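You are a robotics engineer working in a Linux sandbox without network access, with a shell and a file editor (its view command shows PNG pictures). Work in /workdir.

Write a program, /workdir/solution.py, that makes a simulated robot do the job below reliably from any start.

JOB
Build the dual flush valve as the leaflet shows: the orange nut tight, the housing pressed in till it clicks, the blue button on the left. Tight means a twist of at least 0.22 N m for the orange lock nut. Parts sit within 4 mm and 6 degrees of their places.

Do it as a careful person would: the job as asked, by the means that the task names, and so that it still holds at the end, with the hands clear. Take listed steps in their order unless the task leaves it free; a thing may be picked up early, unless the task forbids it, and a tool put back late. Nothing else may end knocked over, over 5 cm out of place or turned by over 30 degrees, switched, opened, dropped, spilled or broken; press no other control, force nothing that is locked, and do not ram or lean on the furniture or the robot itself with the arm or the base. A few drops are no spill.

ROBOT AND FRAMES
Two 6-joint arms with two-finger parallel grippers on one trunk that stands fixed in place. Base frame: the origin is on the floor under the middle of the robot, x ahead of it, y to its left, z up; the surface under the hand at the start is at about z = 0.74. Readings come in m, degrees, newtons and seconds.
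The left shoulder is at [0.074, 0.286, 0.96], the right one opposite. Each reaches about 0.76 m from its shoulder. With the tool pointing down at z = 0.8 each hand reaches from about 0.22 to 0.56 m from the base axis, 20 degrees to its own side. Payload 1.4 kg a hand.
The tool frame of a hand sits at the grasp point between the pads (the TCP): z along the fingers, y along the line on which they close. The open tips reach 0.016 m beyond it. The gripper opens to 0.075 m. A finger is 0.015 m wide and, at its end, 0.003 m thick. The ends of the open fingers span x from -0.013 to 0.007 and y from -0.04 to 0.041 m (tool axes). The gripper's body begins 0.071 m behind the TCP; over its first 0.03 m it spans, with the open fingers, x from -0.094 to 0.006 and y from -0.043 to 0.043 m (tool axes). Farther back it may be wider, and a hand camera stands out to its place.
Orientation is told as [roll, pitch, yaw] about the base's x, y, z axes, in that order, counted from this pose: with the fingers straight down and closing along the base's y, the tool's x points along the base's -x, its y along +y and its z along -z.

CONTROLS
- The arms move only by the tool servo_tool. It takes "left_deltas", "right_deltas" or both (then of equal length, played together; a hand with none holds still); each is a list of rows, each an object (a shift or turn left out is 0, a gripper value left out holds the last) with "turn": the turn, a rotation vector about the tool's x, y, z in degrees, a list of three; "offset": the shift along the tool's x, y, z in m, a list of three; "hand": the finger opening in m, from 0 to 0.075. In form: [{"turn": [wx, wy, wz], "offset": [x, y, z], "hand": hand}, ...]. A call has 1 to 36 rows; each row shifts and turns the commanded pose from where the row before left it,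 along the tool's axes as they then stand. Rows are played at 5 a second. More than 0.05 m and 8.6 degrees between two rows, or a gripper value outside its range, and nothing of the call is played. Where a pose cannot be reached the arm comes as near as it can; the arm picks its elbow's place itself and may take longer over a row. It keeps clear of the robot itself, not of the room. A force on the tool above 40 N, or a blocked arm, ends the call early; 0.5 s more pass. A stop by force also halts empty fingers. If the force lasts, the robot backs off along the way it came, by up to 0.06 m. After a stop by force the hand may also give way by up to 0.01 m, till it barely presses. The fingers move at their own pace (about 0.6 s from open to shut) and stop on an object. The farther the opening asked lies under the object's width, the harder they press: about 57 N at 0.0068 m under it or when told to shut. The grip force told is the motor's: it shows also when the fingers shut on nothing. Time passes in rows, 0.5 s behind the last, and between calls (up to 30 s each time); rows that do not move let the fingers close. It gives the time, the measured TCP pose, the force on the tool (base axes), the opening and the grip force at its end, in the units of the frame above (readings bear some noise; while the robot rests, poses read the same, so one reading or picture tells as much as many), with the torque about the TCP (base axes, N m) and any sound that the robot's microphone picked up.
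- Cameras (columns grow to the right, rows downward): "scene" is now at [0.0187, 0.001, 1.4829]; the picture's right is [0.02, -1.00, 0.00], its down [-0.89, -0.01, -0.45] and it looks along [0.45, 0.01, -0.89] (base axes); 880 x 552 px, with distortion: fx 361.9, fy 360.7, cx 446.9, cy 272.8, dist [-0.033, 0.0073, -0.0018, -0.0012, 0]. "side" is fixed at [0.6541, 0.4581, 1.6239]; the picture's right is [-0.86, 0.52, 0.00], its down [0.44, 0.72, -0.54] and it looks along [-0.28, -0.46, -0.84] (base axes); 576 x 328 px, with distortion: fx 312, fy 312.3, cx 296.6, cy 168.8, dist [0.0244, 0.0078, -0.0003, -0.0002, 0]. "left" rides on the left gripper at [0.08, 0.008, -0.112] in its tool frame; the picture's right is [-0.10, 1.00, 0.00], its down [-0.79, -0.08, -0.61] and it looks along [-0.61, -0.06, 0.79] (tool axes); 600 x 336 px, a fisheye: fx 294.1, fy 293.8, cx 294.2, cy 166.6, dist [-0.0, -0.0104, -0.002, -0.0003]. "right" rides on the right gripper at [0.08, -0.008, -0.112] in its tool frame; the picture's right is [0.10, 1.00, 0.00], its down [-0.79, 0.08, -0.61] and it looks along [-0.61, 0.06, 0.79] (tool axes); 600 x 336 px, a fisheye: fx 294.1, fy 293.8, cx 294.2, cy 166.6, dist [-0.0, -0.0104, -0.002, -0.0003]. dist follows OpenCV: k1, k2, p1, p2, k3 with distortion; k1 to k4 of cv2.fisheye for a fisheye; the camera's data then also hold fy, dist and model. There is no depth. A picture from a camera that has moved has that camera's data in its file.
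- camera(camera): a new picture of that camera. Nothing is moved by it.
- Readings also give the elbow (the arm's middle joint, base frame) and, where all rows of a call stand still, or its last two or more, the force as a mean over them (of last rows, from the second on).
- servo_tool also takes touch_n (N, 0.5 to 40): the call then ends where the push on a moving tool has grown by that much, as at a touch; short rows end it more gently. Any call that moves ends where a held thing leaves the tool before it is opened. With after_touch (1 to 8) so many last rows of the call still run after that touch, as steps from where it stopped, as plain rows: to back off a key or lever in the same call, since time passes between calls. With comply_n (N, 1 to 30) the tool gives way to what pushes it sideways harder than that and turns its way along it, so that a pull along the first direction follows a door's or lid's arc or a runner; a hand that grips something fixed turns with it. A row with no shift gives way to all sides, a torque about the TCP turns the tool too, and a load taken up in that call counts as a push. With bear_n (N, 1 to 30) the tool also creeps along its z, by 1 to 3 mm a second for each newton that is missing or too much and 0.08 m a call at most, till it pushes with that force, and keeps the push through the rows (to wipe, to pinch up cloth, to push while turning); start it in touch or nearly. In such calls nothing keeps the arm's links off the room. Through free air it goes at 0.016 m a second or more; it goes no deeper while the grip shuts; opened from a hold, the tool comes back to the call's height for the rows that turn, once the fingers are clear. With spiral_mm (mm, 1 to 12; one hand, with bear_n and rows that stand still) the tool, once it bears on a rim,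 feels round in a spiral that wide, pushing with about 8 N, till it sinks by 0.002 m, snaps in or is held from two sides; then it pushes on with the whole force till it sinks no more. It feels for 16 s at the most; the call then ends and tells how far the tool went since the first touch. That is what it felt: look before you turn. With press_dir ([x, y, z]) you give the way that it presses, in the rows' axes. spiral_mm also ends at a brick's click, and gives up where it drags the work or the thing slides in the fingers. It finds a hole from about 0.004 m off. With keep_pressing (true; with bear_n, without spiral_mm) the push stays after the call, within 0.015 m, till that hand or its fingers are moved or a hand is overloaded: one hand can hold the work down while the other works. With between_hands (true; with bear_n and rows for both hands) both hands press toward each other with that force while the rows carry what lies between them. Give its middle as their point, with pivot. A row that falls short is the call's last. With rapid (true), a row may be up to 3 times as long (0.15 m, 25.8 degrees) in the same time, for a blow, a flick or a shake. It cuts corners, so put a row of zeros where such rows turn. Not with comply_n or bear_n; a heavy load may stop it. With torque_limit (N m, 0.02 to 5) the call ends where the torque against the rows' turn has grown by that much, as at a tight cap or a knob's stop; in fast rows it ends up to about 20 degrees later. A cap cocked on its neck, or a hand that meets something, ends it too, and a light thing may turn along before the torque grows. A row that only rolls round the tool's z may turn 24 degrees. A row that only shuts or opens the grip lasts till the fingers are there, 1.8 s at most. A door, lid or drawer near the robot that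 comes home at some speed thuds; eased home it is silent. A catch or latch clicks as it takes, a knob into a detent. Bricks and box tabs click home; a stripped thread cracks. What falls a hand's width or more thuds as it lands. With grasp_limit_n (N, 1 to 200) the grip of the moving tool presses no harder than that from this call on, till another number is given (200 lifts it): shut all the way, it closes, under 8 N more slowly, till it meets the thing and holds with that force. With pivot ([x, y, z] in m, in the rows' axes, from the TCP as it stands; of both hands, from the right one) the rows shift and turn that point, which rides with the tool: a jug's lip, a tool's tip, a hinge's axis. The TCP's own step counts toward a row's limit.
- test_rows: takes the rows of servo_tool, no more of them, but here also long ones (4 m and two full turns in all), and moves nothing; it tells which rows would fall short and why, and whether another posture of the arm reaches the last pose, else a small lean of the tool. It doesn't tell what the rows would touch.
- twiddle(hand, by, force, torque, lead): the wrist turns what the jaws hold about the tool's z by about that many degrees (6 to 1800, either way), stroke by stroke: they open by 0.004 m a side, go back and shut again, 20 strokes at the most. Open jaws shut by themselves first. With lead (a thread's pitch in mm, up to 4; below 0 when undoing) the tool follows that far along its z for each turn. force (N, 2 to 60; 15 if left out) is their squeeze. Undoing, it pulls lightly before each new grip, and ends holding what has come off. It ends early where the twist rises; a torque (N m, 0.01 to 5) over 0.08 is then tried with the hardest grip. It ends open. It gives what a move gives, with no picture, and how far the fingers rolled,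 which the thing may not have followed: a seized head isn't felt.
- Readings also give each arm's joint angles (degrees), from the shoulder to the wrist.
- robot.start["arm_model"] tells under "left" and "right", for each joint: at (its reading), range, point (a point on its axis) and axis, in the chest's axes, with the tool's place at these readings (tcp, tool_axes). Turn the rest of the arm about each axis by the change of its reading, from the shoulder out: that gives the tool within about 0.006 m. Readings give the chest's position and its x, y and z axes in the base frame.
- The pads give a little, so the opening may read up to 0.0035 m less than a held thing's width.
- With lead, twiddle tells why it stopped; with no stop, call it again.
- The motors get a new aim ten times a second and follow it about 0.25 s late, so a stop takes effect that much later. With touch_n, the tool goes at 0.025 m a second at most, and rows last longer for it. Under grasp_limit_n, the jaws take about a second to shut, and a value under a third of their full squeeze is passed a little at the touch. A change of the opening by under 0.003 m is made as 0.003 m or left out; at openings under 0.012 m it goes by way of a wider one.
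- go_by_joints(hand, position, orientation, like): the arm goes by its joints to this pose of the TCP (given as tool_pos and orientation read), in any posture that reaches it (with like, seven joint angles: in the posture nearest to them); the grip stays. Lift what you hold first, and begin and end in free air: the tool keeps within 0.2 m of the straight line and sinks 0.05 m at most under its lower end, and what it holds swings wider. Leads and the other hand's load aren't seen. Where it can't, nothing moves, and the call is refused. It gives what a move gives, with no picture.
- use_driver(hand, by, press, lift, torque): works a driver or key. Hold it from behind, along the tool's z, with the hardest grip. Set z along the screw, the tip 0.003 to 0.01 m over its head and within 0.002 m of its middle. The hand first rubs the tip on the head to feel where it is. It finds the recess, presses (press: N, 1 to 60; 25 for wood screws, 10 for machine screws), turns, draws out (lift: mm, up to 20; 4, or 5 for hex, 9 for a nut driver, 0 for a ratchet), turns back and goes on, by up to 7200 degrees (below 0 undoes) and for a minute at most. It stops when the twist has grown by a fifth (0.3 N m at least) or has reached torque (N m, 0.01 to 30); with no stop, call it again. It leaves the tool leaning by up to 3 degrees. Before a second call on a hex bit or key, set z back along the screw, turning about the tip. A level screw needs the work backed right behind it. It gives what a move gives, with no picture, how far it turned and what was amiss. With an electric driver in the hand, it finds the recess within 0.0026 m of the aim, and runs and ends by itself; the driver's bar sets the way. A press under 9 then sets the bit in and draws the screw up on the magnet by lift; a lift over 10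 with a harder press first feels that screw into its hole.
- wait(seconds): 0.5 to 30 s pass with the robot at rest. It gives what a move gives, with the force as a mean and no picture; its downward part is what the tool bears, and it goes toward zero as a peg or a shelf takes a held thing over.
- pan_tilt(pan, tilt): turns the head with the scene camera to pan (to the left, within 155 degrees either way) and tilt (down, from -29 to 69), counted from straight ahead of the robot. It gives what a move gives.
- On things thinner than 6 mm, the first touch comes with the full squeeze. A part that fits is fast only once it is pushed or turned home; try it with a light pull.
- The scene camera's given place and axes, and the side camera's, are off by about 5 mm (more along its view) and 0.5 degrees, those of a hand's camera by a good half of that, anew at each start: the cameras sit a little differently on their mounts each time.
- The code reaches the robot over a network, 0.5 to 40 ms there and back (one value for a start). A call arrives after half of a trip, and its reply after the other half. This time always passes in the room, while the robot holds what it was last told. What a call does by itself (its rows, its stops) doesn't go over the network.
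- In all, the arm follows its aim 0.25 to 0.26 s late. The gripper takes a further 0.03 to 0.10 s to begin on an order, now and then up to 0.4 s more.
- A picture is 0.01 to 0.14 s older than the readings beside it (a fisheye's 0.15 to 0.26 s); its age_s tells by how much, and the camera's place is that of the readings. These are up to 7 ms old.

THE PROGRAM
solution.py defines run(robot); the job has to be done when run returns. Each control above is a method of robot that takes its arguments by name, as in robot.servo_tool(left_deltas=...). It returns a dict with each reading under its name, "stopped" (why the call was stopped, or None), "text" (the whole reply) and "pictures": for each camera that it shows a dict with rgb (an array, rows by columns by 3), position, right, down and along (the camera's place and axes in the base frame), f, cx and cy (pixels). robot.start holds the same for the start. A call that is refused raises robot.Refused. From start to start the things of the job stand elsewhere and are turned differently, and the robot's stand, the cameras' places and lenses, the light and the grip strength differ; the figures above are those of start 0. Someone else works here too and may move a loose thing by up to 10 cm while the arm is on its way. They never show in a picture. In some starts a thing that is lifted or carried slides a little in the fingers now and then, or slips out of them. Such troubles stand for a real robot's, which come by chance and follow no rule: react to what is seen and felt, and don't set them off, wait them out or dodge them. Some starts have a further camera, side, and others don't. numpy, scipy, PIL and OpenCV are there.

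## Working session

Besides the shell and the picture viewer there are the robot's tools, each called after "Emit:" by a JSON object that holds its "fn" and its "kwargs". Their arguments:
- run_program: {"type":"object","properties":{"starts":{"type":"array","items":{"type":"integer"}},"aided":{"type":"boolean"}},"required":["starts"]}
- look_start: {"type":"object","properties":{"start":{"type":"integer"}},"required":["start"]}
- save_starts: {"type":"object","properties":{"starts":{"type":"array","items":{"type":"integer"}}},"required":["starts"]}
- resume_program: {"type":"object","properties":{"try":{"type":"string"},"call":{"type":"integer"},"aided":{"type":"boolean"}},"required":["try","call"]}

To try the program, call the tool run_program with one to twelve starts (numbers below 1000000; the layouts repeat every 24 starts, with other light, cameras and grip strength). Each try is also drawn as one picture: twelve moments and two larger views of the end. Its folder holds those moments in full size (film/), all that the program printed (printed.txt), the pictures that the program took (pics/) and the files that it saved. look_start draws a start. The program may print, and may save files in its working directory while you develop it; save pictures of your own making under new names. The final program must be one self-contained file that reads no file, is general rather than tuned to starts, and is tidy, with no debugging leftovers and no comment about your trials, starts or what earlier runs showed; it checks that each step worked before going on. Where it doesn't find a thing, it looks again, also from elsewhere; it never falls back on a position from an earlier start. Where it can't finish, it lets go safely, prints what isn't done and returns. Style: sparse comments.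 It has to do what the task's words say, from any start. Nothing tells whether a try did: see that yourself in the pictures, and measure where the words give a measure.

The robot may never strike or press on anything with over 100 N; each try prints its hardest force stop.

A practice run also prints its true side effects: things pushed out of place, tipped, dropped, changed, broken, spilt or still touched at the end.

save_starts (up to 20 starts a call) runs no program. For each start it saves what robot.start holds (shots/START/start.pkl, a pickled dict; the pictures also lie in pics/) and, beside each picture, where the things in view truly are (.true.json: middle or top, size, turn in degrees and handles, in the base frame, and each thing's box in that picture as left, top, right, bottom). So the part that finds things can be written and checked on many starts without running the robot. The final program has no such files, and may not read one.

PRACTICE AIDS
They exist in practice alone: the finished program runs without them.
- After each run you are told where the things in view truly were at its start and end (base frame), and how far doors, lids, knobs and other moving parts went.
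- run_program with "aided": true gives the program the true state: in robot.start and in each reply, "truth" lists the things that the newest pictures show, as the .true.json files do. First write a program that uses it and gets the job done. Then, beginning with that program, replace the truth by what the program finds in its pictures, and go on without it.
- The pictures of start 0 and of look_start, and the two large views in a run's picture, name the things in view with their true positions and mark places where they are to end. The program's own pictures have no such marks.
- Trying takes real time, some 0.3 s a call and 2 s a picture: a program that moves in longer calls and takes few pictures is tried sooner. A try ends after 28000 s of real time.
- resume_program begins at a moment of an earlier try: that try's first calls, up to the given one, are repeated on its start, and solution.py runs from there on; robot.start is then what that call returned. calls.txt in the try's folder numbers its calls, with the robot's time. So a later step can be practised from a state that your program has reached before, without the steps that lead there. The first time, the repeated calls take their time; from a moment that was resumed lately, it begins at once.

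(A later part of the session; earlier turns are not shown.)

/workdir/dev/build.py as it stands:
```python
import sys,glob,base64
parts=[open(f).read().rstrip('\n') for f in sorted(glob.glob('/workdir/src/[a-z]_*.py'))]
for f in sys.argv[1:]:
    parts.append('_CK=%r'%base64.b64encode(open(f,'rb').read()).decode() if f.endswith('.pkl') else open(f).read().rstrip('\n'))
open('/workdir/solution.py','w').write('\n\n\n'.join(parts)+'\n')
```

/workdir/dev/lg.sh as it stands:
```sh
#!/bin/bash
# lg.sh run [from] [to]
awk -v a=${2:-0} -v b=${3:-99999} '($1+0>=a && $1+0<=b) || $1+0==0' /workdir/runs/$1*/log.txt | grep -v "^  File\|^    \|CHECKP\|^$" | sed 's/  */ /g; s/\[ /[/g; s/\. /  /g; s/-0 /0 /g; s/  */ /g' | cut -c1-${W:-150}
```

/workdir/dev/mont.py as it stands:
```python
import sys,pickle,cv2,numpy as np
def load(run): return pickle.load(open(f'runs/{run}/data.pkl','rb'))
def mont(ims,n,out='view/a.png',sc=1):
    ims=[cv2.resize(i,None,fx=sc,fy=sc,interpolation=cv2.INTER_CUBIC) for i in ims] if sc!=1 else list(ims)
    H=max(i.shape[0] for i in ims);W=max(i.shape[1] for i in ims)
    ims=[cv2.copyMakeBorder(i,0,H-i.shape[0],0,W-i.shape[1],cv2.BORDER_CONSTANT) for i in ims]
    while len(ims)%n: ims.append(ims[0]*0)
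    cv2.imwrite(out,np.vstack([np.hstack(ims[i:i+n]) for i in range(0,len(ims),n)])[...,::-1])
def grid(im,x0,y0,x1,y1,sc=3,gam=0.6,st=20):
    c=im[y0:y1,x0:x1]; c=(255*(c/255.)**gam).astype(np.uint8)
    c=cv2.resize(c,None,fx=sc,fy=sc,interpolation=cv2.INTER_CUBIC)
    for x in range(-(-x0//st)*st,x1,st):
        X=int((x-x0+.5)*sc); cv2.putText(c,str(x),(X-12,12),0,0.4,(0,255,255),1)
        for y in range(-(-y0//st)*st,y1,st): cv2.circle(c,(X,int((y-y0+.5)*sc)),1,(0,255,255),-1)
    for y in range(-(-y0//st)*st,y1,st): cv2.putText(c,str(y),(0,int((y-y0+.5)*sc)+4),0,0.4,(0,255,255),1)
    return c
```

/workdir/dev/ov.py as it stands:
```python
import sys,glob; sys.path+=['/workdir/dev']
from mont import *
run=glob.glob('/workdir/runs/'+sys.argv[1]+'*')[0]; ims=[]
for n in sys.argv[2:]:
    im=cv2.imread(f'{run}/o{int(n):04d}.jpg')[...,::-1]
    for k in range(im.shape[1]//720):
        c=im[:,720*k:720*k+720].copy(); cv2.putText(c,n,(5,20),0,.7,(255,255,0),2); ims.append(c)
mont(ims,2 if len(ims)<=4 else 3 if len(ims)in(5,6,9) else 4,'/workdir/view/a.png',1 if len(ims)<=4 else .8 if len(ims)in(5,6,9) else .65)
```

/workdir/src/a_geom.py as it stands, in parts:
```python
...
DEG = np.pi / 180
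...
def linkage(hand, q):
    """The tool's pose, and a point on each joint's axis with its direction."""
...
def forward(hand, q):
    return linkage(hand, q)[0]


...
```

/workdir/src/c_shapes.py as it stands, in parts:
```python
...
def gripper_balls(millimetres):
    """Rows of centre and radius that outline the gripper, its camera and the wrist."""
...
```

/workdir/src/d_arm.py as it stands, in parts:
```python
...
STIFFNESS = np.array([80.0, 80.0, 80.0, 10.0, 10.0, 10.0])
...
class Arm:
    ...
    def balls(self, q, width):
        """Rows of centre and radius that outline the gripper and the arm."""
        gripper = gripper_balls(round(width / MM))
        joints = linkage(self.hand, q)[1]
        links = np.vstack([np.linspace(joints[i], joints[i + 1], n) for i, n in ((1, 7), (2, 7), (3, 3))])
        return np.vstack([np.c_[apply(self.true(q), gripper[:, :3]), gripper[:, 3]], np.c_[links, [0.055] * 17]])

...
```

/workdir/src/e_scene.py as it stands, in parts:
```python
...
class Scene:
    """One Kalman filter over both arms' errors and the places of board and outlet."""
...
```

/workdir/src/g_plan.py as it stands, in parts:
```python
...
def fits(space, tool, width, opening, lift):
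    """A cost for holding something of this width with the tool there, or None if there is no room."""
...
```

```bash
cd /workdir && dev/lg.sh 011 43
```

```text
 50 138s settle 8 0.7 [0.7 -0.5 0.1 -0.4 -0.1 0.1]
 51 141s fingers left 0.0 -> 18.3 4.0
 52 145s glide left miss [-0.1 2.3 -6.2 0.7 0.6 0 ] [-95.3 -18.7 103.1 0.8 -1.2 -0.1] F [0.1 1.3 -4.3]
 53 145s fit l B 281/0.68 O 598/0.65 red seal 120/0.23 z 2.5 zp 1.3
 53 145s red seal [-94.3 -19.9 103 1.9 -2.8 0 ] true mid [-94 -20 110.] tilt 1 yaw -21.0 err [-0.1 -0.2 0.4]
 53 145s INSERT red seal
 53 145s PRESENT red seal
 53 145s OBSERVE left red seal [[0.41 -0.07 0.82] az 15 t 180]
 55 152s ALIGN red seal [[0 0 0.] az 15 t 180]
 57 152s fit lr B 625/0.61 O 1032/0.61 red seal 230/0.37 z 2.7 zp 0.8
 57 152s red seal [-2.4 2.4 113.6 1.2 0.1 14.6] true mid [-2 2 120.] tilt 2 yaw -6.0 err [-0.2 0.4 1 ]
 58 155s glide left miss [0 0.3 2.5 -0.3 0 0 ] [0.6 -0.3 90.5 0 0.3 15 ] F [0.7 -0.8 2.5]
 60 155s fit lr B 619/0.61 O 1074/0.62 red seal 228/0.35 z 3.8 zp 0.4
 60 155s red seal [2.8 0.9 89.6 0 0.4 15.3] true mid [3 1 96.] tilt 3 yaw -5.0 err [-0.2 -0.1 1 ]
 61 158s glide left miss [-0.2 -0.4 3.2 -0.4 -0.1 0.2] [0.5 -1.1 78.2 -0.1 0.4 15.2] F [0.5 0 3.8]
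 65 163s settle 4 0.7 [-0.3 0.1 -1.4 0.3 -0.3 -1.2]
 67 163s fit lr B 505/0.66 O 1028/0.61 red seal 223/0.32 z 1.9 zp 0.9
 67 163s red seal [-0.1 0.3 71.4 -0.8 1.1 13.8] true mid [0 0 78.] tilt 4 yaw -8.0 err [-0.2 0.4 0.8]
 77 177s settle 10 1.2 [-0.1 -0.1 -0.5 -1.2 -1.3 -1.5]
 79 177s fit lr B 530/0.63 O 1043/0.63 red seal 223/0.34 z 2.5 zp 0.5
 79 177s red seal [1 -0.6 74 -0.2 0.6 13.5] true mid [1 -1 81.] tilt 4 yaw -8.0 err [0 0.4 0.4]
 79 177s aligned [1 -0.6 4 -0.6 -0.2 -1.5]
 79 177s PLUNGE red seal 0.0040
 80 180s plunged [1.3 -0.3 71.2 -0.2 0.3 13.4] F [-1.9 1.7 2.2]
 80 180s LOWER red seal [[0 0 0.] az 15 t 180] 0.0330
 81 181s glide left miss [1.2 -2.3 9.4 -0.7 -0.5 -0.3] [1.2 -2.3 68.5 -0.5 0.7 14.7] F [-0.3 0 5 ]
 82 183s glide left miss [1.3 -2.4 11.5 -0.7 -0.5 0 ] [1.3 -2.4 68 -0.5 0.7 15 ] F [1.1 -1.8 7.4]
 83 185s glide left miss [1.5 -3 12 -0.8 -0.9 0.1] [1.5 -3 68 -0.9 0.8 15.1] F [0.6 0.7 7.1]
 85 185s fit lr B 515/0.65 O 1026/0.63 red seal 227/0.46 z 1.5 zp 1.4
 85 185s red seal [1.1 -1.8 67.9 3.2 -2.9 15.2] true mid [1 -2 75.] tilt 5 yaw -8.0 err [0.5 -0.2 0.3]
 86 187s glide left miss [0.1 -0.7 -12.4 0.3 0.6 0.2] [0.1 -0.7 69.6 0.6 -0.2 15.2] F [8.4 -9 -3.3]
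 86 187s ALIGN red seal [[0 0 0.] az 15 t 180]
 88 187s fit lr B 537/0.63 O 1028/0.62 red seal 228/0.49 z 1.5 zp 0.4
 88 187s red seal [-0.7 0.3 67.1 1.3 -1.2 15.2] true mid [-1 0 74.] tilt 3 yaw -8.0 err [0.5 0.2 0.5]
 92 193s settle 4 0.6 [0.1 0 -0.2 0.8 0.3 -0.4]
 94 193s fit lr B 567/0.61 O 1047/0.62 red seal 229/0.49 z 2.3 zp 0.5
 94 193s red seal [1.3 -0.5 74.7 0.3 -1.6 14.6] true mid [1 -1 82.] tilt 3 yaw -8.0 err [0.4 0.3 0.1]
 95 195s settle 1 0.9 [0.3 -0.1 0.9 1.3 0.5 0.1]
 97 195s fit lr B 579/0.61 O 1049/0.63 red seal 228/0.50 z 1.0 zp 0.3
 97 195s red seal [1 -0.8 74.5 0.4 -1.7 15.1] true mid [1 -1 82.] tilt 3 yaw -8.0 err [0 -0.1 -0.1]
 97 195s aligned [1 -0.9 4.5 1.7 0.4 0.1]
 97 195s PLUNGE red seal 0.0040
 98 198s plunged [0.3 -0.8 67.7 0.8 -2.1 15 ] F [-0.7 2.2 2.6]
 98 198s LOWER red seal [[0 0 0.] az 15 t 180] 0.0330
 99 199s glide left miss [2 -0.2 11.9 0 -0.4 0.2] [2 -0.2 67.6 -0.4 0 15.2] F [4.3 -5 5.4]
 100 201s glide left miss [1.6 -0.3 8.2 -0.4 -0.5 0.3] [1.6 -0.3 63.8 -0.5 0.4 15.3] F [-4.1 2.6 4.8]
 101 203s glide left miss [1.4 -0.7 11.2 -0.5 -0.6 0.3] [1.4 -0.7 63 -0.6 0.5 15.3] F [0.9 -1.6 7.6]
 102 204s glide left miss [1.5 -0.4 11.9 -0.4 -0.6 0.1] [1.5 -0.4 62.9 -0.6 0.4 15.1] F [-3.3 2.3 7 ]
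 104 204s fit lr B 551/0.61 O 1018/0.62 red seal 226/0.50 z 2.4 zp 0.2
 104 204s red seal [0.6 -0.7 63.3 -0.5 0 15 ] true mid [0 -1 71.] tilt 2 yaw -8.0 err [0.5 0.3 -0.3]
 104 204s RELEASE red seal
 105 207s fingers left 30.6 -> 30.8 1.7
 106 211s glide left miss [-0.9 2.2 -5.3 0.5 0.6 -0.2] F [-1.6 0.3 -4.4]
 108 211s fit lr B 736/0.61 O 810/0.59 red seal 144/0.25 z 1.7 zp 1.0
 108 211s red seal [-0.2 -1 29.6 0.1 -0.5 15 ] true mid [0 0 70.] tilt 5 yaw -8.0 err [-0.2 -1 -33 ]
 108 211s INSTALL overflow tube
 108 211s PICK overflow tube right [[0.26 -0.18 0.81] az 30 t 10] 0.0200
 111 222s fit r B 454/0.64 O 382/0.57 overflow 173/0.68 z 0.8 zp 0.1
 111 222s overflow tube [-149.7 -109.8 0 0 0 -0.1] true mid [-149 -110 40.] tilt 0 yaw -58.0 err [-0.7 0.2 0 ]
 112 225s glide right miss [-0.6 -0.7 -2.3 -0.4 0.5 0.2] F [0.6 1.2 2.9]
 113 225s fit r B 359/0.59 O 307/0.55 overflow 170/0.56 z 3.3 zp 0.2
 113 225s overflow tube [-149.6 -110.1 0 0 0 -0.1] true mid [-149 -110 40.] tilt 0 yaw -58.0 err [-0.6 -0.1 0 ]
 114 228s glide right miss [-2 0 -1 -0.2 0.3 -0.2] F [-0.1 1.6 3.4]
 115 228s fit r B 307/0.56 O 183/0.61 overflow 171/0.54 z 1.1 zp 0.1
 115 228s overflow tube [-149.6 -109.6 -0.1 0 0 -0.1] true mid [-149 -110 40.] tilt 0 yaw -58.0 err [-0.6 0.4 -0.1]
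 117 231s settle 2 0.6 [0.4 -0.1 -0.6 -0.1 0 -0.4]
 118 234s fingers right 0.0 -> 19.4 14.7
 119 238s glide right miss [-1.8 -4 -0.5 -0.1 -0.1 0.1] [-153 -114.7 109.3 0.2 0.2 0.4] F [-1.6 0.5 -3.9]
 120 238s fit r B 457/0.63 O 79/0.63 overflow 152/0.51 z 1.0 zp 0.3
 120 238s overflow tube [-153 -114.4 109.6 -0.2 0.1 0.4] true mid [-152 -114 149.] tilt 0 yaw -58.0 err [-1.2 -0.3 0.6]
 120 238s INSERT overflow tube
 120 238s PRESENT overflow tube
 120 238s OBSERVE right overflow tube [[0.41 -0.07 0.82] az 0 t 180]
 122 249s ALIGN overflow tube [[0 0 0.] az 0 t 180]
 124 249s fit lr B 642/0.54 O 951/0.60 overflow 274/0.54 z 3.3 zp 0.3
 124 249s overflow tube [0.1 -5.2 108.7 0.4 0.6 -0.8] true mid [1 -5 148.] tilt 1 yaw -59.0 err [-0.6 0.2 0.7]
 125 252s glide right miss [0.3 -0.4 -0.4 0 0 -0.1] [1.2 0.2 87.6 0 0 -0.1] F [1.1 -0.1 2.3]
 127 252s fit lr B 644/0.55 O 927/0.59 overflow 273/0.57 z 2.6 zp 0.1
 127 252s overflow tube [1.8 -0.4 88.1 -0.2 -0.1 -0.1] true mid [2 0 128.] tilt 0 yaw -58.0 err [-0.3 -0.4 0.1]
 128 254s glide right miss [0 0.3 3.1 0.1 -0.2 0.1] [1 1 78.1 -0.2 -0.1 0.1] F [-1.8 -3.3 2.5]
 138 268s settle 10 2.1 [0.8 0.2 -0.4 0 0.1 0.4]
 140 268s fit lr B 629/0.55 O 898/0.63 overflow 272/0.56 z 2.9 zp 0.2
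 140 268s overflow tube [1.7 1.5 72.7 0.2 0.2 0.7] true mid [2 2 112.] tilt 0 yaw -57.0 err [-0.2 -0.3 0.7]
 142 271s settle 2 0.7 [-0.3 0 -1.4 -0.3 0.4 1.5]
 144 271s fit lr B 621/0.55 O 900/0.62 overflow 271/0.55 z 1.7 zp 0.0
 144 271s overflow tube [1 1.3 72.7 0.2 0.2 1.4] true mid [1 2 112.] tilt 1 yaw -57.0 err [0.2 -0.6 0.7]
 148 277s settle 4 0.9 [-0.6 -0.5 -1.1 -0.2 0.3 3.5]
 150 277s fit lr B 607/0.57 O 898/0.63 overflow 270/0.56 z 2.6 zp 0.1
 150 277s overflow tube [-0.1 0.3 73.1 0.3 0.3 3.6] true mid [0 1 113.] tilt 1 yaw -55.0 err [0.1 -0.5 0.1]
 160 291s settle 10 3.9 [1.6 1.1 0.5 0 -0.5 4.9]
 162 291s fit lr B 605/0.54 O 928/0.62 overflow 270/0.58 z 2.3 zp 0.1
 162 291s overflow tube [3.4 2 75.7 -0.8 -0.2 4.9] true mid [3 2 115.] tilt 0 yaw -53.0 err [-0.1 -0.1 0.7]
 163 293s settle 1 0.9 [0.7 0.2 1.3 0 -0.4 4.6]
 165 293s fit lr B 610/0.55 O 926/0.62 overflow 270/0.57 z 1.3 zp 0.1
 165 293s overflow tube [2.3 1.5 75.5 -0.5 0 4.7] true mid [2 2 115.] tilt 0 yaw -53.0 err [0 -0.5 0.5]
 167 296s settle 2 0.3 [0.2 -0.1 0.3 -0.1 -0.3 4.8]
 169 296s fit lr B 609/0.55 O 918/0.63 overflow 270/0.54 z 1.4 zp 0.1
 169 296s overflow tube [1.5 0.9 74.9 -0.4 0 4.9] true mid [1 1 115.] tilt 0 yaw -53.0 err [0.2 -0.1 -0.1]
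 169 296s aligned [1.5 0.9 4.9 0 -0.4 4.9]
 169 296s PLUNGE overflow tube 0.0040
 170 298s plunged [0.4 -0.5 72.3 0 0.3 4.9] F [-2.9 -1.5 3.4]
 170 298s LOWER overflow tube [[0 0 0.] az 0 t 180] 0.0428
 171 300s glide right miss [1.9 -0.9 6.8 -0.2 -0.4 0 ] [1.9 -0.9 67.1 -0.4 0.2 0 ] F [2 0.3 6.1]
 172 302s glide right miss [1.9 0.2 11.4 0.1 -0.6 -0.3] [1.9 0.2 66.5 -0.6 -0.1 -0.3] F [4.7 2.9 10.6]
 173 304s glide right miss [2 0.1 11.9 0.1 -0.7 -0.1] [2 0.1 66.4 -0.6 -0.1 -0.1] F [0.9 0.7 9.3]
 175 304s fit lr B 604/0.55 O 897/0.62 overflow 271/0.54 z 3.0 zp 0.3
 175 304s overflow tube [0.6 0.4 66.9 0.1 0.4 0.2] true mid [0 1 107.] tilt 1 yaw -58.0 err [0.7 -0.3 -0.1]
 176 306s glide right miss [-4.4 -2.5 -5.4 -0.5 0.7 0.4] [-4.4 -2.5 76.6 0.7 0.5 0.4] F [-0.4 0.5 -4.5]
 176 306s ALIGN overflow tube [[0 0 0.] az 0 t 180]
 178 306s fit lr B 631/0.54 O 921/0.61 overflow 270/0.57 z 2.4 zp 0.1
 178 306s overflow tube [-4.9 -2.4 75.2 0.7 0.6 0.5] true mid [-5 -2 115.] tilt 1 yaw -58.0 err [0.6 0 0.2]
 188 320s settle 10 0.3 [0 -0.2 -0.2 -0.2 0.2 0.9]
 190 320s fit lr B 627/0.57 O 925/0.61 overflow 272/0.56 z 1.5 zp 0.2
 190 320s overflow tube [1.4 1.1 74.9 -0.1 0 1 ] true mid [1 1 115.] tilt 0 yaw -57.0 err [0.3 0.1 -0.1]
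 190 320s aligned [1.4 1.1 4.9 0 -0.1 1 ]
 190 320s PLUNGE overflow tube 0.0040
 191 322s plunged [0 -0.3 66.8 0.7 0.5 1.1] F [-7.4 -3.4 -0.3]
 191 322s LOWER overflow tube [[0 0 0.] az 0 t 180] 0.0428
 192 324s glide right miss [0.3 -0.6 11.8 0 -0.3 -0.1] [0.3 -0.6 66.7 -0.3 0 -0.1] F [6.3 4.1 6.4]
 193 326s glide right miss [-0.1 0.3 11.3 0.1 -0.1 -0.2] [-0.1 0.3 66 -0.1 -0.1 -0.2] F [-0.8 0.3 8.5]
 195 326s fit lr B 589/0.57 O 904/0.63 overflow 272/0.55 z 1.6 zp 0.0
 195 326s overflow tube [0.1 0.1 66.5 0 0 -0.1] true mid [0 0 106.] tilt 0 yaw -58.0 err [0.1 0.1 0.5]
 196 328s glide right miss [-1.7 -1.4 -2.2 -0.3 0.6 -0.2] [-1.7 -1.4 79.8 0.6 0.4 -0.2] F [-1.9 -0.8 -3.3]
 196 328s ALIGN overflow tube [[0 0 0.] az 0 t 180]
 198 328s fit lr B 629/0.56 O 936/0.63 overflow 271/0.58 z 2.0 zp 0.2
 198 328s overflow tube [-2.1 -1.4 78.4 0.8 0.6 -0.1] true mid [-1 -1 118.] tilt 1 yaw -58.0 err [-0.6 0 0.4]
 204 337s settle 6 0.5 [0.3 0.4 1 -0.2 0.5 0.1]
 206 337s fit lr B 630/0.57 O 931/0.61 overflow 272/0.58 z 0.6 zp 0.1
 206 337s overflow tube [1.6 1.4 75 0.4 0.1 0.1] true mid [2 2 115.] tilt 1 yaw -58.0 err [-0.2 -0.5 0 ]
 206 337s aligned [1.6 1.4 5 -0.1 0.4 0.1]
 206 337s PLUNGE overflow tube 0.0040
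 207 339s plunged [-0.1 0.3 66.8 1.2 0.6 0.1] F [-3 -1.1 1.2]
 207 339s LOWER overflow tube [[0 0 0.] az 0 t 180] 0.0428
 208 341s glide right miss [0.8 0.1 10.8 0.2 -0.4 -0.1] [0.8 0.1 65.5 -0.4 -0.2 -0.1] F [6 3.9 5.9]
 209 343s glide right miss [0.5 -0.1 10.9 0.1 -0.3 -0.1] [0.5 -0.1 64.4 -0.3 -0.1 -0.1] F [0.9 0.2 7.8]
 211 343s fit lr B 591/0.58 O 902/0.63 overflow 270/0.54 z 2.0 zp 0.2
 211 343s overflow tube [0.4 0.4 65.6 0.1 0.1 0 ] true mid [1 1 106.] tilt 0 yaw -58.0 err [-0.5 -0.5 -0.4]
 212 345s glide right miss [-3.1 -2.8 -5.4 -0.5 0.8 -0.1] [-3.1 -2.8 76.6 0.8 0.5 -0.1] F [0.4 0.2 -3.1]
 212 345s ALIGN overflow tube [[0 0 0.] az 0 t 180]
 214 345s fit lr B 629/0.56 O 932/0.62 overflow 271/0.55 z 2.6 zp 0.1
 214 345s overflow tube [-3.5 -2.5 75.3 0.8 0.5 0 ] true mid [-3 -2 115.] tilt 1 yaw -58.0 err [0.1 -0.1 0.3]
 219 352s settle 5 0.5 [0 0.1 0.7 0 0 -0.3]
 221 352s fit lr B 632/0.55 O 933/0.61 overflow 272/0.57 z 2.5 zp 0.2
 221 352s overflow tube [1.7 1.1 75.5 -0.3 -0.1 -0.4] true mid [2 1 115.] tilt 0 yaw -58.0 err [-0.5 0 0.5]
 221 352s aligned [1.7 1.1 5.5 0.1 -0.3 -0.4]
 221 352s PLUNGE overflow tube 0.0040
 222 355s plunged [-0.4 -1.3 69 0.7 0.5 -0.6] F [-4 -3 0.1]
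 222 355s LOWER overflow tube [[0 0 0.] az 0 t 180] 0.0428
 223 357s glide right miss [-0.7 -0.4 8.2 0.2 0 0 ] [-0.7 -0.4 65.3 0 -0.2 0 ] F [5.8 4.1 5.1]
 224 358s glide right miss [-0.3 -0.8 11.2 0 -0.1 0.1] [-0.3 -0.8 64.5 -0.1 0 0.1] F [1.9 1.3 8.6]
 225 360s glide right miss [-0.1 -1.1 11 0.1 -0.2 0.2] [-0.1 -1.1 63.5 -0.2 -0.1 0.2] F [0.8 2.6 7.4]
 227 360s fit lr B 573/0.59 O 903/0.63 overflow 271/0.55 z 1.5 zp 0.1
 227 360s overflow tube [-0.2 -0.5 64.2 -0.2 -0.2 0.2] true mid [0 -1 104.] tilt 0 yaw -57.0 err [-0.4 0.3 0.2]
 227 360s RELEASE overflow tube
 228 363s fingers right 27.2 -> 27.3 0.1
 229 366s glide right miss [-2.3 -1 -3.6 -0.5 0.6 0.1] F [1.5 0.5 -2.9]
 231 366s fit lr B 551/0.62 O 825/0.65 overflow 399/0.29 z 2.4 zp 0.8
 231 366s overflow tube [-0.8 -0.1 42 0.4 -0.4 0.2] true mid [0 -1 104.] tilt 0 yaw -57.0 err [-0.5 0.6 -22 ]
 231 366s INSTALL green float
 231 366s PICK green float right [[0.27 0.12 0.77] az 60 t 20] 0.0350
 234 376s fit r B 71/0.85 O 16/0.87 green flo 133/0.66 z 1.2 zp 0.3
 234 376s green float [-143.4 198.3 0.1 0 0 0 ] true mid [-143 198 10.] tilt 0 yaw -102.0 err [-0.4 0.3 0.1]
 235 380s glide right miss [-0.6 0 1.9 0 -0.1 0.1] F [0.7 -0.2 3.6]
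 236 380s fit r B 53/0.70 O 0/0.00 green flo 135/0.50 z 1.3 zp 0.8
 236 380s green float [-143.4 200.3 0.4 0 0 0 ] true mid [-143 198 10.] tilt 0 yaw -102.0 err [-0.4 2.3 0.4]
 237 382s glide right miss [0 0.7 2.8 0.1 0.1 -0.2] F [1 0.6 3.5]
 238 382s fit r B 43/0.46 O 0/0.00 green flo 135/0.45 z 1.0 zp 0.5
 238 382s green float [-143.5 199.5 0.7 0 0 0 ] true mid [-143 198 10.] tilt 0 yaw -102.0 err [-0.5 1.5 0.7]
 245 392s settle 7 0.4 [-0.1 0.5 -0.1 0.2 0 0.6]
 246 395s fingers right 0.0 -> 34.5 16.2
 247 399s glide right miss [-0.6 -3 -4.9 -0.8 0.5 -0.2] [-144.5 195.7 105.5 0.5 1 -0.8] F [0.5 -0.5 -4.3]
 248 399s fit r B 65/0.84 O 19/0.82 green flo 116/0.54 z 1.8 zp 1.1
 248 399s green float [-144.7 196.6 104.7 0.3 0.2 -0.7] true mid [-145 196 115.] tilt 1 yaw -102.0 err [0.3 0.6 -0.3]
 248 399s INSERT green float
 248 399s PRESENT green float
 248 399s OBSERVE right green float [[0.41 -0.07 0.87] az -30 t 180]
 249 403s REPLY None left hand out of reach, approached as far as the arm can: row 13 (row 13: the arm would meet the other arm; short by 0.016 m and 
 250 403s REPLY None right hand out of reach, approached as far as the arm can: row 1 (row 1: the arm would meet the other arm; short by 0.011 m and 2
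 250 403s ALIGN green float [[0 0 -0.] az -30 t 180]
 252 403s fit lr B 275/0.73 O 707/0.70 green flo 162/0.44 overflow 213/0.35 z 2.4 zp 0.7
 252 403s green float [-147.4 158.1 103.7 3.9 6.5 -2.7] true mid [-146 158 113.] tilt 8 yaw -104.0 err [-0.7 1.2 0.6]
 252 403s overflow tube [-0.9 0 41.8 0.2 -0.5 0.2] true mid [0 -1 104.] tilt 0 yaw -57.0 err [-0.8 0.6 -22.2]
 253 405s REPLY None right hand out of reach, approached as far as the arm can: row 1 (row 1: the arm would meet the other arm; short by 0.041 m and 5
 254 405s REPLY None right hand out of reach, approached as far as the arm can: row 1 (row 1: the arm would meet the other arm; short by 0.035 m and 5
 255 406s REPLY None right hand out of reach, approached as far as the arm can: row 1 (row 1: the arm would meet the other arm; short by 0.036 m and 7
 256 407s REPLY None right hand out of reach, approached as far as the arm can: row 1 (row 1: the arm would meet the other arm; short by 0.034 m and 6
 257 408s REPLY None right hand out of reach, approached as far as the arm can: row 1 (row 1: the arm would meet the other arm; short by 0.027 m and 6
 258 408s REPLY None right hand out of reach, approached as far as the arm can: row 1 (row 1: the arm would meet the other arm; short by 0.004 m and 5
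 259 409s REPLY None right hand out of reach, approached as far as the arm can: row 1 (row 1: the arm would meet the other arm; short by 0.008 m and 6
 260 410s REPLY None right hand out of reach, approached as far as the arm can: row 1 (row 1: the arm would meet the other arm; short by 0.01 m and 5.
 261 411s REPLY None the right forearm leant on something, up to 11 N
 262 412s REPLY None the right forearm leant on something, up to 11 N
 262 412s settle 10 463.4 [-137.6 153.9 -22.5 -6.7 3.3 19.4]
 264 412s fit lr B 296/0.76 O 754/0.71 green flo 175/0.44 overflow 305/0.29 z 1.4 zp 0.4
 264 412s green float [-138.9 153.6 104.3 2 7.2 -10.6] true mid [-138 154 114.] tilt 8 yaw -112.0 err [-0.6 0.9 0.2]
 264 412s overflow tube [-0.9 0 41.6 0.2 -0.5 0.2] true mid [0 -1 104.] tilt 0 yaw -57.0 err [-0.7 0.6 -22.4]
 265 414s REPLY None the right forearm leant on something, up to 11 N
 266 416s REPLY None the right forearm leant on something, up to 10 N
 267 417s REPLY None the right forearm leant on something, up to 10 N
 268 418s REPLY None the right forearm leant on something, up to 10 N
 269 420s REPLY None the right forearm leant on something, up to 10 N
 270 421s REPLY None the right forearm leant on something, up to 10 N
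 271 422s REPLY None the right forearm leant on something, up to 10 N
 272 424s REPLY None the right forearm leant on something, up to 10 N
 273 425s REPLY None the right forearm leant on something, up to 11 N
 274 426s REPLY None the right forearm leant on something, up to 11 N
 274 426s settle 10 470.0 [-140.9 155 -22.9 -5.9 3.9 15.2]
 276 426s fit lr B 298/0.73 O 814/0.70 green flo 168/0.47 overflow 320/0.34 z 1.3 zp 0.6
 276 426s green float [-141.8 154.7 104 2.8 6.5 -14.7] true mid [-141 155 114.] tilt 8 yaw -116.0 err [-0.3 0.9 -0.1]
 276 426s overflow tube [-0.7 0.1 41.6 0.2 -0.7 0.2] true mid [0 -1 104.] tilt 0 yaw -57.0 err [-0.6 0.6 -22.4]
 277 428s REPLY None the right forearm leant on something, up to 11 N
 278 430s REPLY None the right forearm leant on something, up to 11 N
 279 431s REPLY None the right forearm leant on something, up to 11 N
 280 432s REPLY None the right forearm leant on something, up to 11 N
 281 434s REPLY None the right forearm leant on something, up to 11 N
 282 435s REPLY None the right forearm leant on something, up to 11 N
 283 436s REPLY None the right forearm leant on something, up to 11 N
 284 438s REPLY None the right forearm leant on something, up to 11 N
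 285 439s REPLY None the right forearm leant on something, up to 11 N
 286 440s REPLY None the right forearm leant on something, up to 11 N
 286 440s settle 10 469.1 [-140.9 154.4 -22.7 -6.2 3.8 15.2]
 288 440s fit lr B 297/0.76 O 817/0.69 green flo 167/0.45 overflow 321/0.34 z 0.6 zp 0.4
 288 440s green float [-141.9 153.6 104.1 2.9 6.6 -14.8] true mid [-141 154 114.] tilt 8 yaw -116.0 err [-0.4 0.8 0 ]
 288 440s overflow tube [-0.7 0.2 41.6 0 -0.8 0.2] true mid [0 -1 104.] tilt 0 yaw -57.0 err [-0.7 0.6 -22.4]
 289 442s REPLY None the right forearm leant on something, up to 11 N
 290 444s REPLY None the right forearm leant on something, up to 11 N
 291 445s REPLY None the right forearm leant on something, up to 11 N
 292 446s REPLY None the right forearm leant on something, up to 11 N
 293 448s REPLY None the right forearm leant on something, up to 11 N
 294 449s REPLY None the right forearm leant on something, up to 11 N
 295 450s REPLY None the right forearm leant on something, up to 11 N
 296 452s REPLY None the right forearm leant on something, up to 11 N
 297 453s REPLY None the right forearm leant on something, up to 10 N
 298 454s REPLY None the right forearm leant on something, up to 10 N
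 298 454s settle 10 467.5 [-140.7 153.6 -22.7 -6.2 3.9 15.1]
 300 454s fit lr B 295/0.76 O 821/0.69 green flo 167/0.47 overflow 319/0.33 z 0.5 zp 0.5
 300 454s green float [-142 152.9 104.1 2.7 6.7 -14.8] true mid [-141 153 114.] tilt 8 yaw -116.0 err [-0.5 1 0 ]
 300 454s overflow tube [-0.6 0.3 41.4 0.1 -0.9 0.2] true mid [0 -1 104.] tilt 0 yaw -57.0 err [-0.5 0.6 -22.6]
 301 456s REPLY None the right forearm leant on something, up to 10 N
 302 458s REPLY None the right forearm leant on something, up to 10 N
 303 459s REPLY None the right forearm leant on something, up to 10 N
 304 460s REPLY None the right forearm leant on something, up to 10 N
 305 462s REPLY None the right forearm leant on something, up to 10 N
 306 463s REPLY None the right forearm leant on something, up to 10 N
 307 464s REPLY None the right forearm leant on something, up to 10 N
 308 466s REPLY None the right forearm leant on something, up to 10 N
 309 467s REPLY None the right forearm leant on something, up to 10 N
 310 468s REPLY None the right forearm leant on something, up to 10 N
 310 468s settle 10 467.4 [-141.2 153.2 -22.5 -6.3 3.7 15.1]
 312 468s fit lr B 295/0.78 O 825/0.69 green flo 167/0.48 overflow 320/0.36 z 0.7 zp 0.2
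 312 468s green float [-142.2 152.2 104.2 2.8 6.7 -14.8] true mid [-141 153 114.] tilt 8 yaw -117.0 err [-0.7 0.4 0.2]
 312 468s overflow tube [-0.6 0.3 41.3 0.1 -1.1 0.2] true mid [0 -1 104.] tilt 0 yaw -57.0 err [-0.5 0.6 -22.7]
 313 470s REPLY None the right forearm leant on something, up to 10 N
 314 472s REPLY None the right forearm leant on something, up to 10 N
 315 473s REPLY None the right forearm leant on something, up to 10 N
 316 474s REPLY None the right forearm leant on something, up to 10 N
 317 476s REPLY None the right forearm leant on something, up to 10 N
 318 477s REPLY None the right forearm leant on something, up to 10 N
 319 478s REPLY None the right forearm leant on something, up to 10 N
 320 480s REPLY None the right forearm leant on something, up to 10 N
 321 481s REPLY None the right forearm leant on something, up to 10 N
 322 482s REPLY None the right forearm leant on something, up to 10 N
 322 482s settle 10 467.0 [-141.2 152.9 -22.5 -6.4 3.7 15.1]
 324 482s fit lr B 295/0.78 O 825/0.69 green flo 167/0.48 overflow 321/0.33 z 0.6 zp 0.2
 324 482s green float [-142.3 151.8 104.3 2.8 6.7 -14.8] true mid [-141 152 114.] tilt 8 yaw -117.0 err [-0.9 1 0.2]
 324 482s overflow tube [-0.6 0.4 41.3 0.2 -1.1 0.2] true mid [0 -1 104.] tilt 0 yaw -57.0 err [-0.5 0.6 -22.7]
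 325 484s REPLY None the right forearm leant on something, up to 10 N
 326 486s REPLY None the right forearm leant on something, up to 10 N
 327 487s REPLY None the right forearm leant on something, up to 10 N
 328 488s REPLY None the right forearm leant on something, up to 10 N
 329 490s REPLY None the right forearm leant on something, up to 10 N
 330 491s REPLY None the right forearm leant on something, up to 10 N
 331 492s REPLY None the right forearm leant on something, up to 10 N
 332 494s REPLY None the right forearm leant on something, up to 10 N
 333 495s REPLY None the right forearm leant on something, up to 10 N
 334 496s REPLY None the right forearm leant on something, up to 10 N
 334 496s settle 10 466.2 [-141.3 152.4 -22.6 -6.2 3.8 15.1]
 336 496s fit lr B 293/0.78 O 827/0.69 green flo 168/0.47 overflow 322/0.33 z 0.8 zp 0.3
 336 496s green float [-142.4 151.3 104.5 2.9 6.7 -14.9] true mid [-141 152 114.] tilt 8 yaw -117.0 err [-0.9 0.5 0.4]
 336 496s overflow tube [-0.5 0.4 41.3 0.1 -1.1 0.2] true mid [0 -1 104.] tilt 0 yaw -57.0 err [-0.4 0.7 -22.7]
 337 498s REPLY None the right forearm leant on something, up to 10 N
 338 499s REPLY None the right forearm leant on something, up to 10 N
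 339 501s REPLY None the right forearm leant on something, up to 10 N
 340 502s REPLY None the right forearm leant on something, up to 10 N
 341 504s REPLY None the right forearm leant on something, up to 10 N
 342 505s REPLY None the right forearm leant on something, up to 10 N
 343 506s REPLY None the right forearm leant on something, up to 10 N
 344 508s REPLY None the right forearm leant on something, up to 10 N
 345 509s REPLY None the right forearm leant on something, up to 10 N
 346 510s REPLY None the right forearm leant on something, up to 10 N
 346 510s settle 10 465.9 [-141.7 151.8 -22.4 -6.3 3.9 15 ]
 348 510s fit lr B 293/0.78 O 827/0.69 green flo 168/0.47 overflow 322/0.37 z 0.5 zp 0.2
 348 510s green float [-142.6 150.9 104.7 2.9 6.8 -14.9] true mid [-141 152 114.] tilt 8 yaw -117.0 err [-1 0 0.6]
 348 510s overflow tube [-0.5 0.5 41.3 0.1 -1.1 0.2] true mid [0 -1 104.] tilt 0 yaw -57.0 err [-0.5 0.7 -22.7]
 349 512s REPLY None the right forearm leant on something, up to 10 N
 350 513s REPLY None the right forearm leant on something, up to 10 N
 351 515s REPLY None the right forearm leant on something, up to 10 N
 352 516s REPLY None the right forearm leant on something, up to 10 N
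 353 518s REPLY None the right forearm leant on something, up to 10 N
 354 519s REPLY None the right forearm leant on something, up to 10 N
 355 520s REPLY None the right forearm leant on something, up to 10 N
 356 522s REPLY None the right forearm leant on something, up to 10 N
 357 523s REPLY None the right forearm leant on something, up to 10 N
 358 524s REPLY None the right forearm leant on something, up to 10 N
 358 524s settle 10 464.9 [-141.5 151.5 -22.2 -6.4 3.9 15 ]
 358 524s aligned [-141 152.4 -18.2 -6.4 3.9 15 ]
 358 524s PLUNGE green float 0.0040
 359 525s REPLY None right hand out of reach, approached as far as the arm can: row 1 (row 1: the arm would meet the other arm; short by 0.014 m and 6
 359 525s plunged [-142.4 150.3 104.6 2.9 6.9 -14.9] F [0.2 -5.2 -1.8]
 359 525s LOWER green float [[0 0 -0.] az -30 t 180] 0.0485
 359 525s Traceback (most recent call last):
Refused: row 19 steps farther than a row can; nothing moved
 359 525s END real 646s
```

```bash
cd /workdir
ls runs/011_start9/film; grep -m3 "out of reach" runs/011_start9/log.txt; python - <<'E'
import sys; sys.path+=['/workdir/dev']
from vis import *
R=pickle.load(open('runs/011_start9/rec.pkl','rb'))
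last={}
for r in R:
    if r[0]=='cmd':
        last[r[2]]=r[4]
        if r[1] in(249,250,253,261,262,270):
            b={}
            for h,q in last.items():
                j=linkage(h,q)[1]; b[h]=np.vstack([np.linspace(j[i],j[i+1],20) for i in (1,2,3)]+[np.linspace(j[4],forward(h,q)[:3,3],20)])
            D=cdist(b['left'],b['right']); print(r[1],r[2],(r[3]-r[4])/DEG,last['left']/DEG,last['right']/DEG,D.min(),np.unravel_index(D.argmin(),D.shape))
import glob
fs=sorted(glob.glob('runs/011_start9/film/*'))
mont([cv2.imread(f)[...,::-1] for f in fs[9:11]],2)
E
```

```text
00_0s.png
01_27s.png
02_45s.png
03_68s.png
04_129s.png
05_165s.png
06_195s.png
07_244s.png
08_302s.png
09_376s.png
10_444s.png
11_525s.png
 249  403s REPLY None left hand out of reach, approached as far as the arm can: row 13 (row 13: the arm would meet the other arm; short by 0.016 m and 3.0 degrees) / the right forearm leant on something, up to 14 N
 250  403s REPLY None right hand out of reach, approached as far as the arm can: row 1 (row 1: the arm would meet the other arm; short by 0.011 m and 2.0 degrees) / the right forearm leant on something, up to 14 N
 253  405s REPLY None right hand out of reach, approached as far as the arm can: row 1 (row 1: the arm would meet the other arm; short by 0.041 m and 5.0 degrees) / the right forearm leant on something, up to 12 N
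249 left [ 24.78  10.52   3.66 -17.07  -8.21   1.96] [  9.89 -20.51 132.99  20.14  76.59 -17.51] [64.7  38.52 75.75 46.85 92.16  4.83] 0.14758778394066366 (np.int64(70), np.int64(62))
250 right [-29.42 -15.54  10.33  -3.25  -1.02  -2.39] [  9.89 -20.51 132.99  20.14  76.59 -17.51] [62.87 38.3  75.79 54.35 92.2   4.87] 0.1574860770227417 (np.int64(69), np.int64(59))
253 right [-54.01 -29.95  28.42  -3.23   4.57  -2.37] [  9.89 -20.51 132.99  20.14  76.59 -17.51] [62.85 38.27 75.84 54.33 92.2   4.85] 0.15762651469819394 (np.int64(69), np.int64(59))
261 right [-210.47 -125.92   98.81   -3.27   32.96   -3.1 ] [  9.89 -20.51 132.99  20.14  76.59 -17.51] [62.77 38.22 75.89 54.37 96.56  5.58] 0.15789772540067362 (np.int64(69), np.int64(59))
262 right [-210.46 -125.91   98.84   -3.31   32.94   -2.89] [  9.89 -20.51 132.99  20.14  76.59 -17.51] [62.76 38.21 75.86 54.42 96.59 11.65] 0.1579118574601614 (np.int64(69), np.int64(59))
270 right [-210.41 -125.77   98.54   -3.21   33.     -3.02] [  9.89 -20.51 132.99  20.14  76.59 -17.51] [62.71 38.07 76.16 54.31 96.53 15.9 ] 0.15863587493316952 (np.int64(69), np.int64(59))
```

View /workdir/view/a.png

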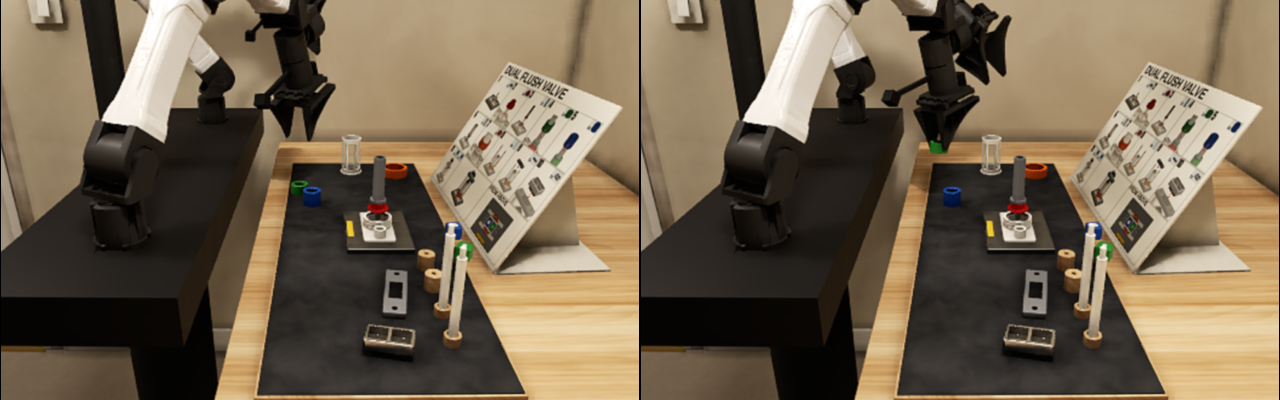

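```bash
cd /workdir && python - <<'E'
import sys; sys.path+=['/workdir/dev']
from vis import *
class R: pass
r=R(); r.start=pickle.load(open('shots/9/start.pkl','rb')); sc=Scene(r)
ck=pickle.load(open('runs/011_start9/ck0248.pkl','rb')); sc.state[:]=ck['state']
L,Rr=sc.arms
a=L.balls(np.radians([9.89,-20.51,132.99,20.14,76.59,-17.51]),.075); b=Rr.balls(np.radians([64.7,38.52,75.75,46.85,92.16,4.83]),.035)
D=cdist(a[:,:3],b[:,:3])-a[:,3:]-b[:,3]; i,j=np.unravel_index(D.argmin(),D.shape); print(D.min(),len(a),i,j,a[i],b[j],gripper_balls(75)[i] if i<len(a)-17 else'',gripper_balls(35)[j] if j<len(b)-17 else '')
print(sc.state[:24]/DEG, sc.state[24:48]/DEG)
Rec=pickle.load(open('runs/011_start9/rec.pkl','rb'))
# force reading vs aim-q
X=[];Y=[]
for r in Rec:
    if r[0]=='cmd' and r[1]<248:
        _,n,h,aim,q,F,T,w=r; t,p,ax=linkage(h,q); J=np.hstack([np.cross(ax,t[:3,3]-p),ax]).T
        X.append(aim-q); Y.append(-J.T@np.r_[F,T]/STIFFNESS)
X=np.array(X)/DEG;Y=np.array(Y)/DEG
for k in range(6): print(k,np.polyfit(X[:,k],Y[:,k],1),(Y-X)[:,k].std().round(2),X[:,k].std().round(2))
# trims
prev={}
for r in Rec:
    if r[0]=='cmd':
        _,n,h,aim,q,F,T,w=r
        if h in prev and 128<n<163: print(n,'dAim',(aim-prev[h][0])/DEG,'dq',(q-prev[h][1])/DEG,'lead',(aim-q)/DEG)
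        prev[h]=(aim,q)
E
```

```text
0.02071244838135382 431 206 331 [0.32 0.19 1.   0.  ] [0.31 0.16 0.97 0.01] [ 0.01 -0.06 -0.04  0.  ] [-0.09 -0.01 -0.07  0.01]
[ 0.15 -1.08  0.23 -1.16  0.62  1.14  2.18  0.47  0.93 -0.03  0.    0.03 -0.05 -0.01 -0.02  0.2   0.05 -0.04 -0.   -0.    0.07  0.   -0.01 -0.25] [-0.89 -0.63 -0.58  0.2  -0.96 -0.54  1.75  0.41  1.23  0.03  0.   -0.08  0.03  0.03 -0.03 -0.07 -0.12 -0.06  0.03  0.17  0.12  0.13  0.18 -0.17]
0 [0.51 0.01] 0.21 0.24
1 [0.28 0.26] 1.3 1.35
2 [ 1.14 -0.05] 0.82 0.84
3 [-1.27 -0.3 ] 7.32 0.87
4 [0.28 0.02] 0.87 0.54
5 [ 0.62 -0.01] 0.39 0.52
129 dAim [ 0.    0.57  0.   -0.22  0.   -0.26] dq [ 0.03 -0.02  0.24 -0.32  0.08 -0.17] lead [ 0.19  1.97  0.5  -0.74 -0.7  -0.64]
130 dAim [ 0.    0.45  0.   -0.11  0.    0.  ] dq [-0.    0.03  0.04 -0.08 -0.03 -0.2 ] lead [ 0.19  2.39  0.46 -0.78 -0.67 -0.45]
131 dAim [0.   0.36 0.   0.   0.   0.  ] dq [ 0.01  0.5  -0.37  0.17  0.08  0.01] lead [ 0.19  2.25  0.83 -0.95 -0.75 -0.45]
132 dAim [0.   0.15 0.   0.   0.   1.25] dq [-0.03  0.01  0.   -0.02 -0.09  0.07] lead [ 0.22  2.39  0.82 -0.93 -0.66  0.72]
133 dAim [0.   0.14 0.   0.   0.   0.11] dq [0. 0. 0. 0. 0. 0.] lead [ 0.22  2.53  0.82 -0.93 -0.66  0.83]
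134 dAim [0.   0.14 0.   0.   0.   0.11] dq [ 0.03  0.01  0.   -0.01  0.12  0.13] lead [ 0.18  2.66  0.82 -0.92 -0.79  0.8 ]
135 dAim [0.   0.13 0.   0.   0.   0.22] dq [ 0.01  0.02 -0.01 -0.01  0.02  0.11] lead [ 0.17  2.78  0.83 -0.91 -0.8   0.92]
136 dAim [ 0.    0.    0.    0.   -0.35 -2.74] dq [-0.03  0.29  0.05 -0.17 -0.33 -1.31] lead [ 0.21  2.49  0.78 -0.75 -0.83 -0.51]
137 dAim [ 0.   -3.53  0.    1.46  0.    1.31] dq [-0.17 -0.15 -0.07  0.11 -0.09  0.02] lead [ 0.38 -0.89  0.85  0.6  -0.74  0.78]
138 dAim [0.   0.   0.   0.18 0.   1.24] dq [ 0.04 -0.    0.01  0.01  0.06  0.93] lead [ 0.34 -0.89  0.84  0.77 -0.79  1.09]
141 dAim [ 0.   -0.2   0.    0.24  0.   -1.85] dq [ 0.03 -0.07  0.14 -0.08 -0.08 -0.46] lead [ 0.31 -1.02  0.7   1.09 -0.71 -0.3 ]
142 dAim [ 0.   -0.21  0.    0.14  0.   -0.52] dq [-0.01 -0.01  0.02  0.09 -0.06 -0.31] lead [ 0.32 -1.21  0.68  1.14 -0.66 -0.51]
145 dAim [ 0.   -0.19  0.    0.11  0.   -0.51] dq [ 0.08 -0.09  0.09  0.3  -0.08 -0.42] lead [ 0.25 -1.3   0.59  0.95 -0.58 -0.61]
146 dAim [ 0.   -0.18  0.   -1.68  0.   -0.73] dq [ 0.02 -0.03  0.07 -0.15 -0.04 -0.87] lead [ 0.23 -1.46  0.52 -0.58 -0.54 -0.46]
147 dAim [ 0.   -0.2   0.   -0.16  0.   -0.17] dq [-0.06 -0.02 -0.02  0.03 -0.27 -0.46] lead [ 0.29 -1.64  0.54 -0.76 -0.26 -0.17]
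148 dAim [ 0.   -0.17  0.   -0.17  0.   -0.68] dq [ 0.01 -0.    0.   -0.1   0.05 -0.28] lead [ 0.28 -1.8   0.54 -0.83 -0.32 -0.57]
151 dAim [ 0.   -0.14  0.   -0.19  0.   -0.3 ] dq [ 0.07 -0.44  0.13 -0.69  0.05 -0.32] lead [ 0.21 -1.5   0.41 -0.33 -0.37 -0.55]
152 dAim [ 0.    0.    0.    1.16  0.   -0.16] dq [ 0.03  0.04 -0.06  0.12 -0.05 -0.26] lead [ 0.17 -1.53  0.47  0.71 -0.32 -0.45]
153 dAim [ 0.    0.    0.    0.29  0.   -0.38] dq [-0.01  0.03 -0.02  0.59  0.05 -0.3 ] lead [ 0.18 -1.56  0.49  0.41 -0.37 -0.53]
154 dAim [ 0.    0.    0.   -1.17  0.    1.15] dq [-0.05 -0.05  0.07 -0.12 -0.07  0.15] lead [ 0.23 -1.52  0.42 -0.64 -0.29  0.47]
155 dAim [ 0.    0.    0.   -0.22  0.    0.  ] dq [ 0.08 -0.06  0.09 -0.43  0.01  0.08] lead [ 0.15 -1.46  0.33 -0.43 -0.31  0.4 ]
156 dAim [ 0.    0.    0.    1.04  0.   -1.38] dq [ 0.01 -0.05  0.05 -0.01  0.05 -0.28] lead [ 0.14 -1.41  0.27  0.63 -0.36 -0.71]
157 dAim [ 0.    0.    0.    0.1   0.   -0.14] dq [-0.02  0.04 -0.05  0.51 -0.05 -0.32] lead [ 0.16 -1.45  0.33  0.21 -0.3  -0.53]
158 dAim [ 0.    0.    0.   -1.06  0.    0.  ] dq [ 0.04  0.03 -0.07  0.04  0.11  0.04] lead [ 0.12 -1.48  0.4  -0.89 -0.41 -0.57]
159 dAim [ 0.    0.    0.   -0.35  0.    1.21] dq [-0.02 -0.09  0.12 -0.33 -0.05  0.28] lead [ 0.13 -1.38  0.27 -0.91 -0.36  0.36]
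160 dAim [ 0.    2.38  0.   -0.13  0.   -1.03] dq [-0.01  0.16 -0.07 -0.39 -0.08 -0.4 ] lead [ 0.14  0.83  0.34 -0.65 -0.28 -0.27]
```

```bash
cd /workdir && python dev/ov.py 011 67 108
```

```text
(no output)
```

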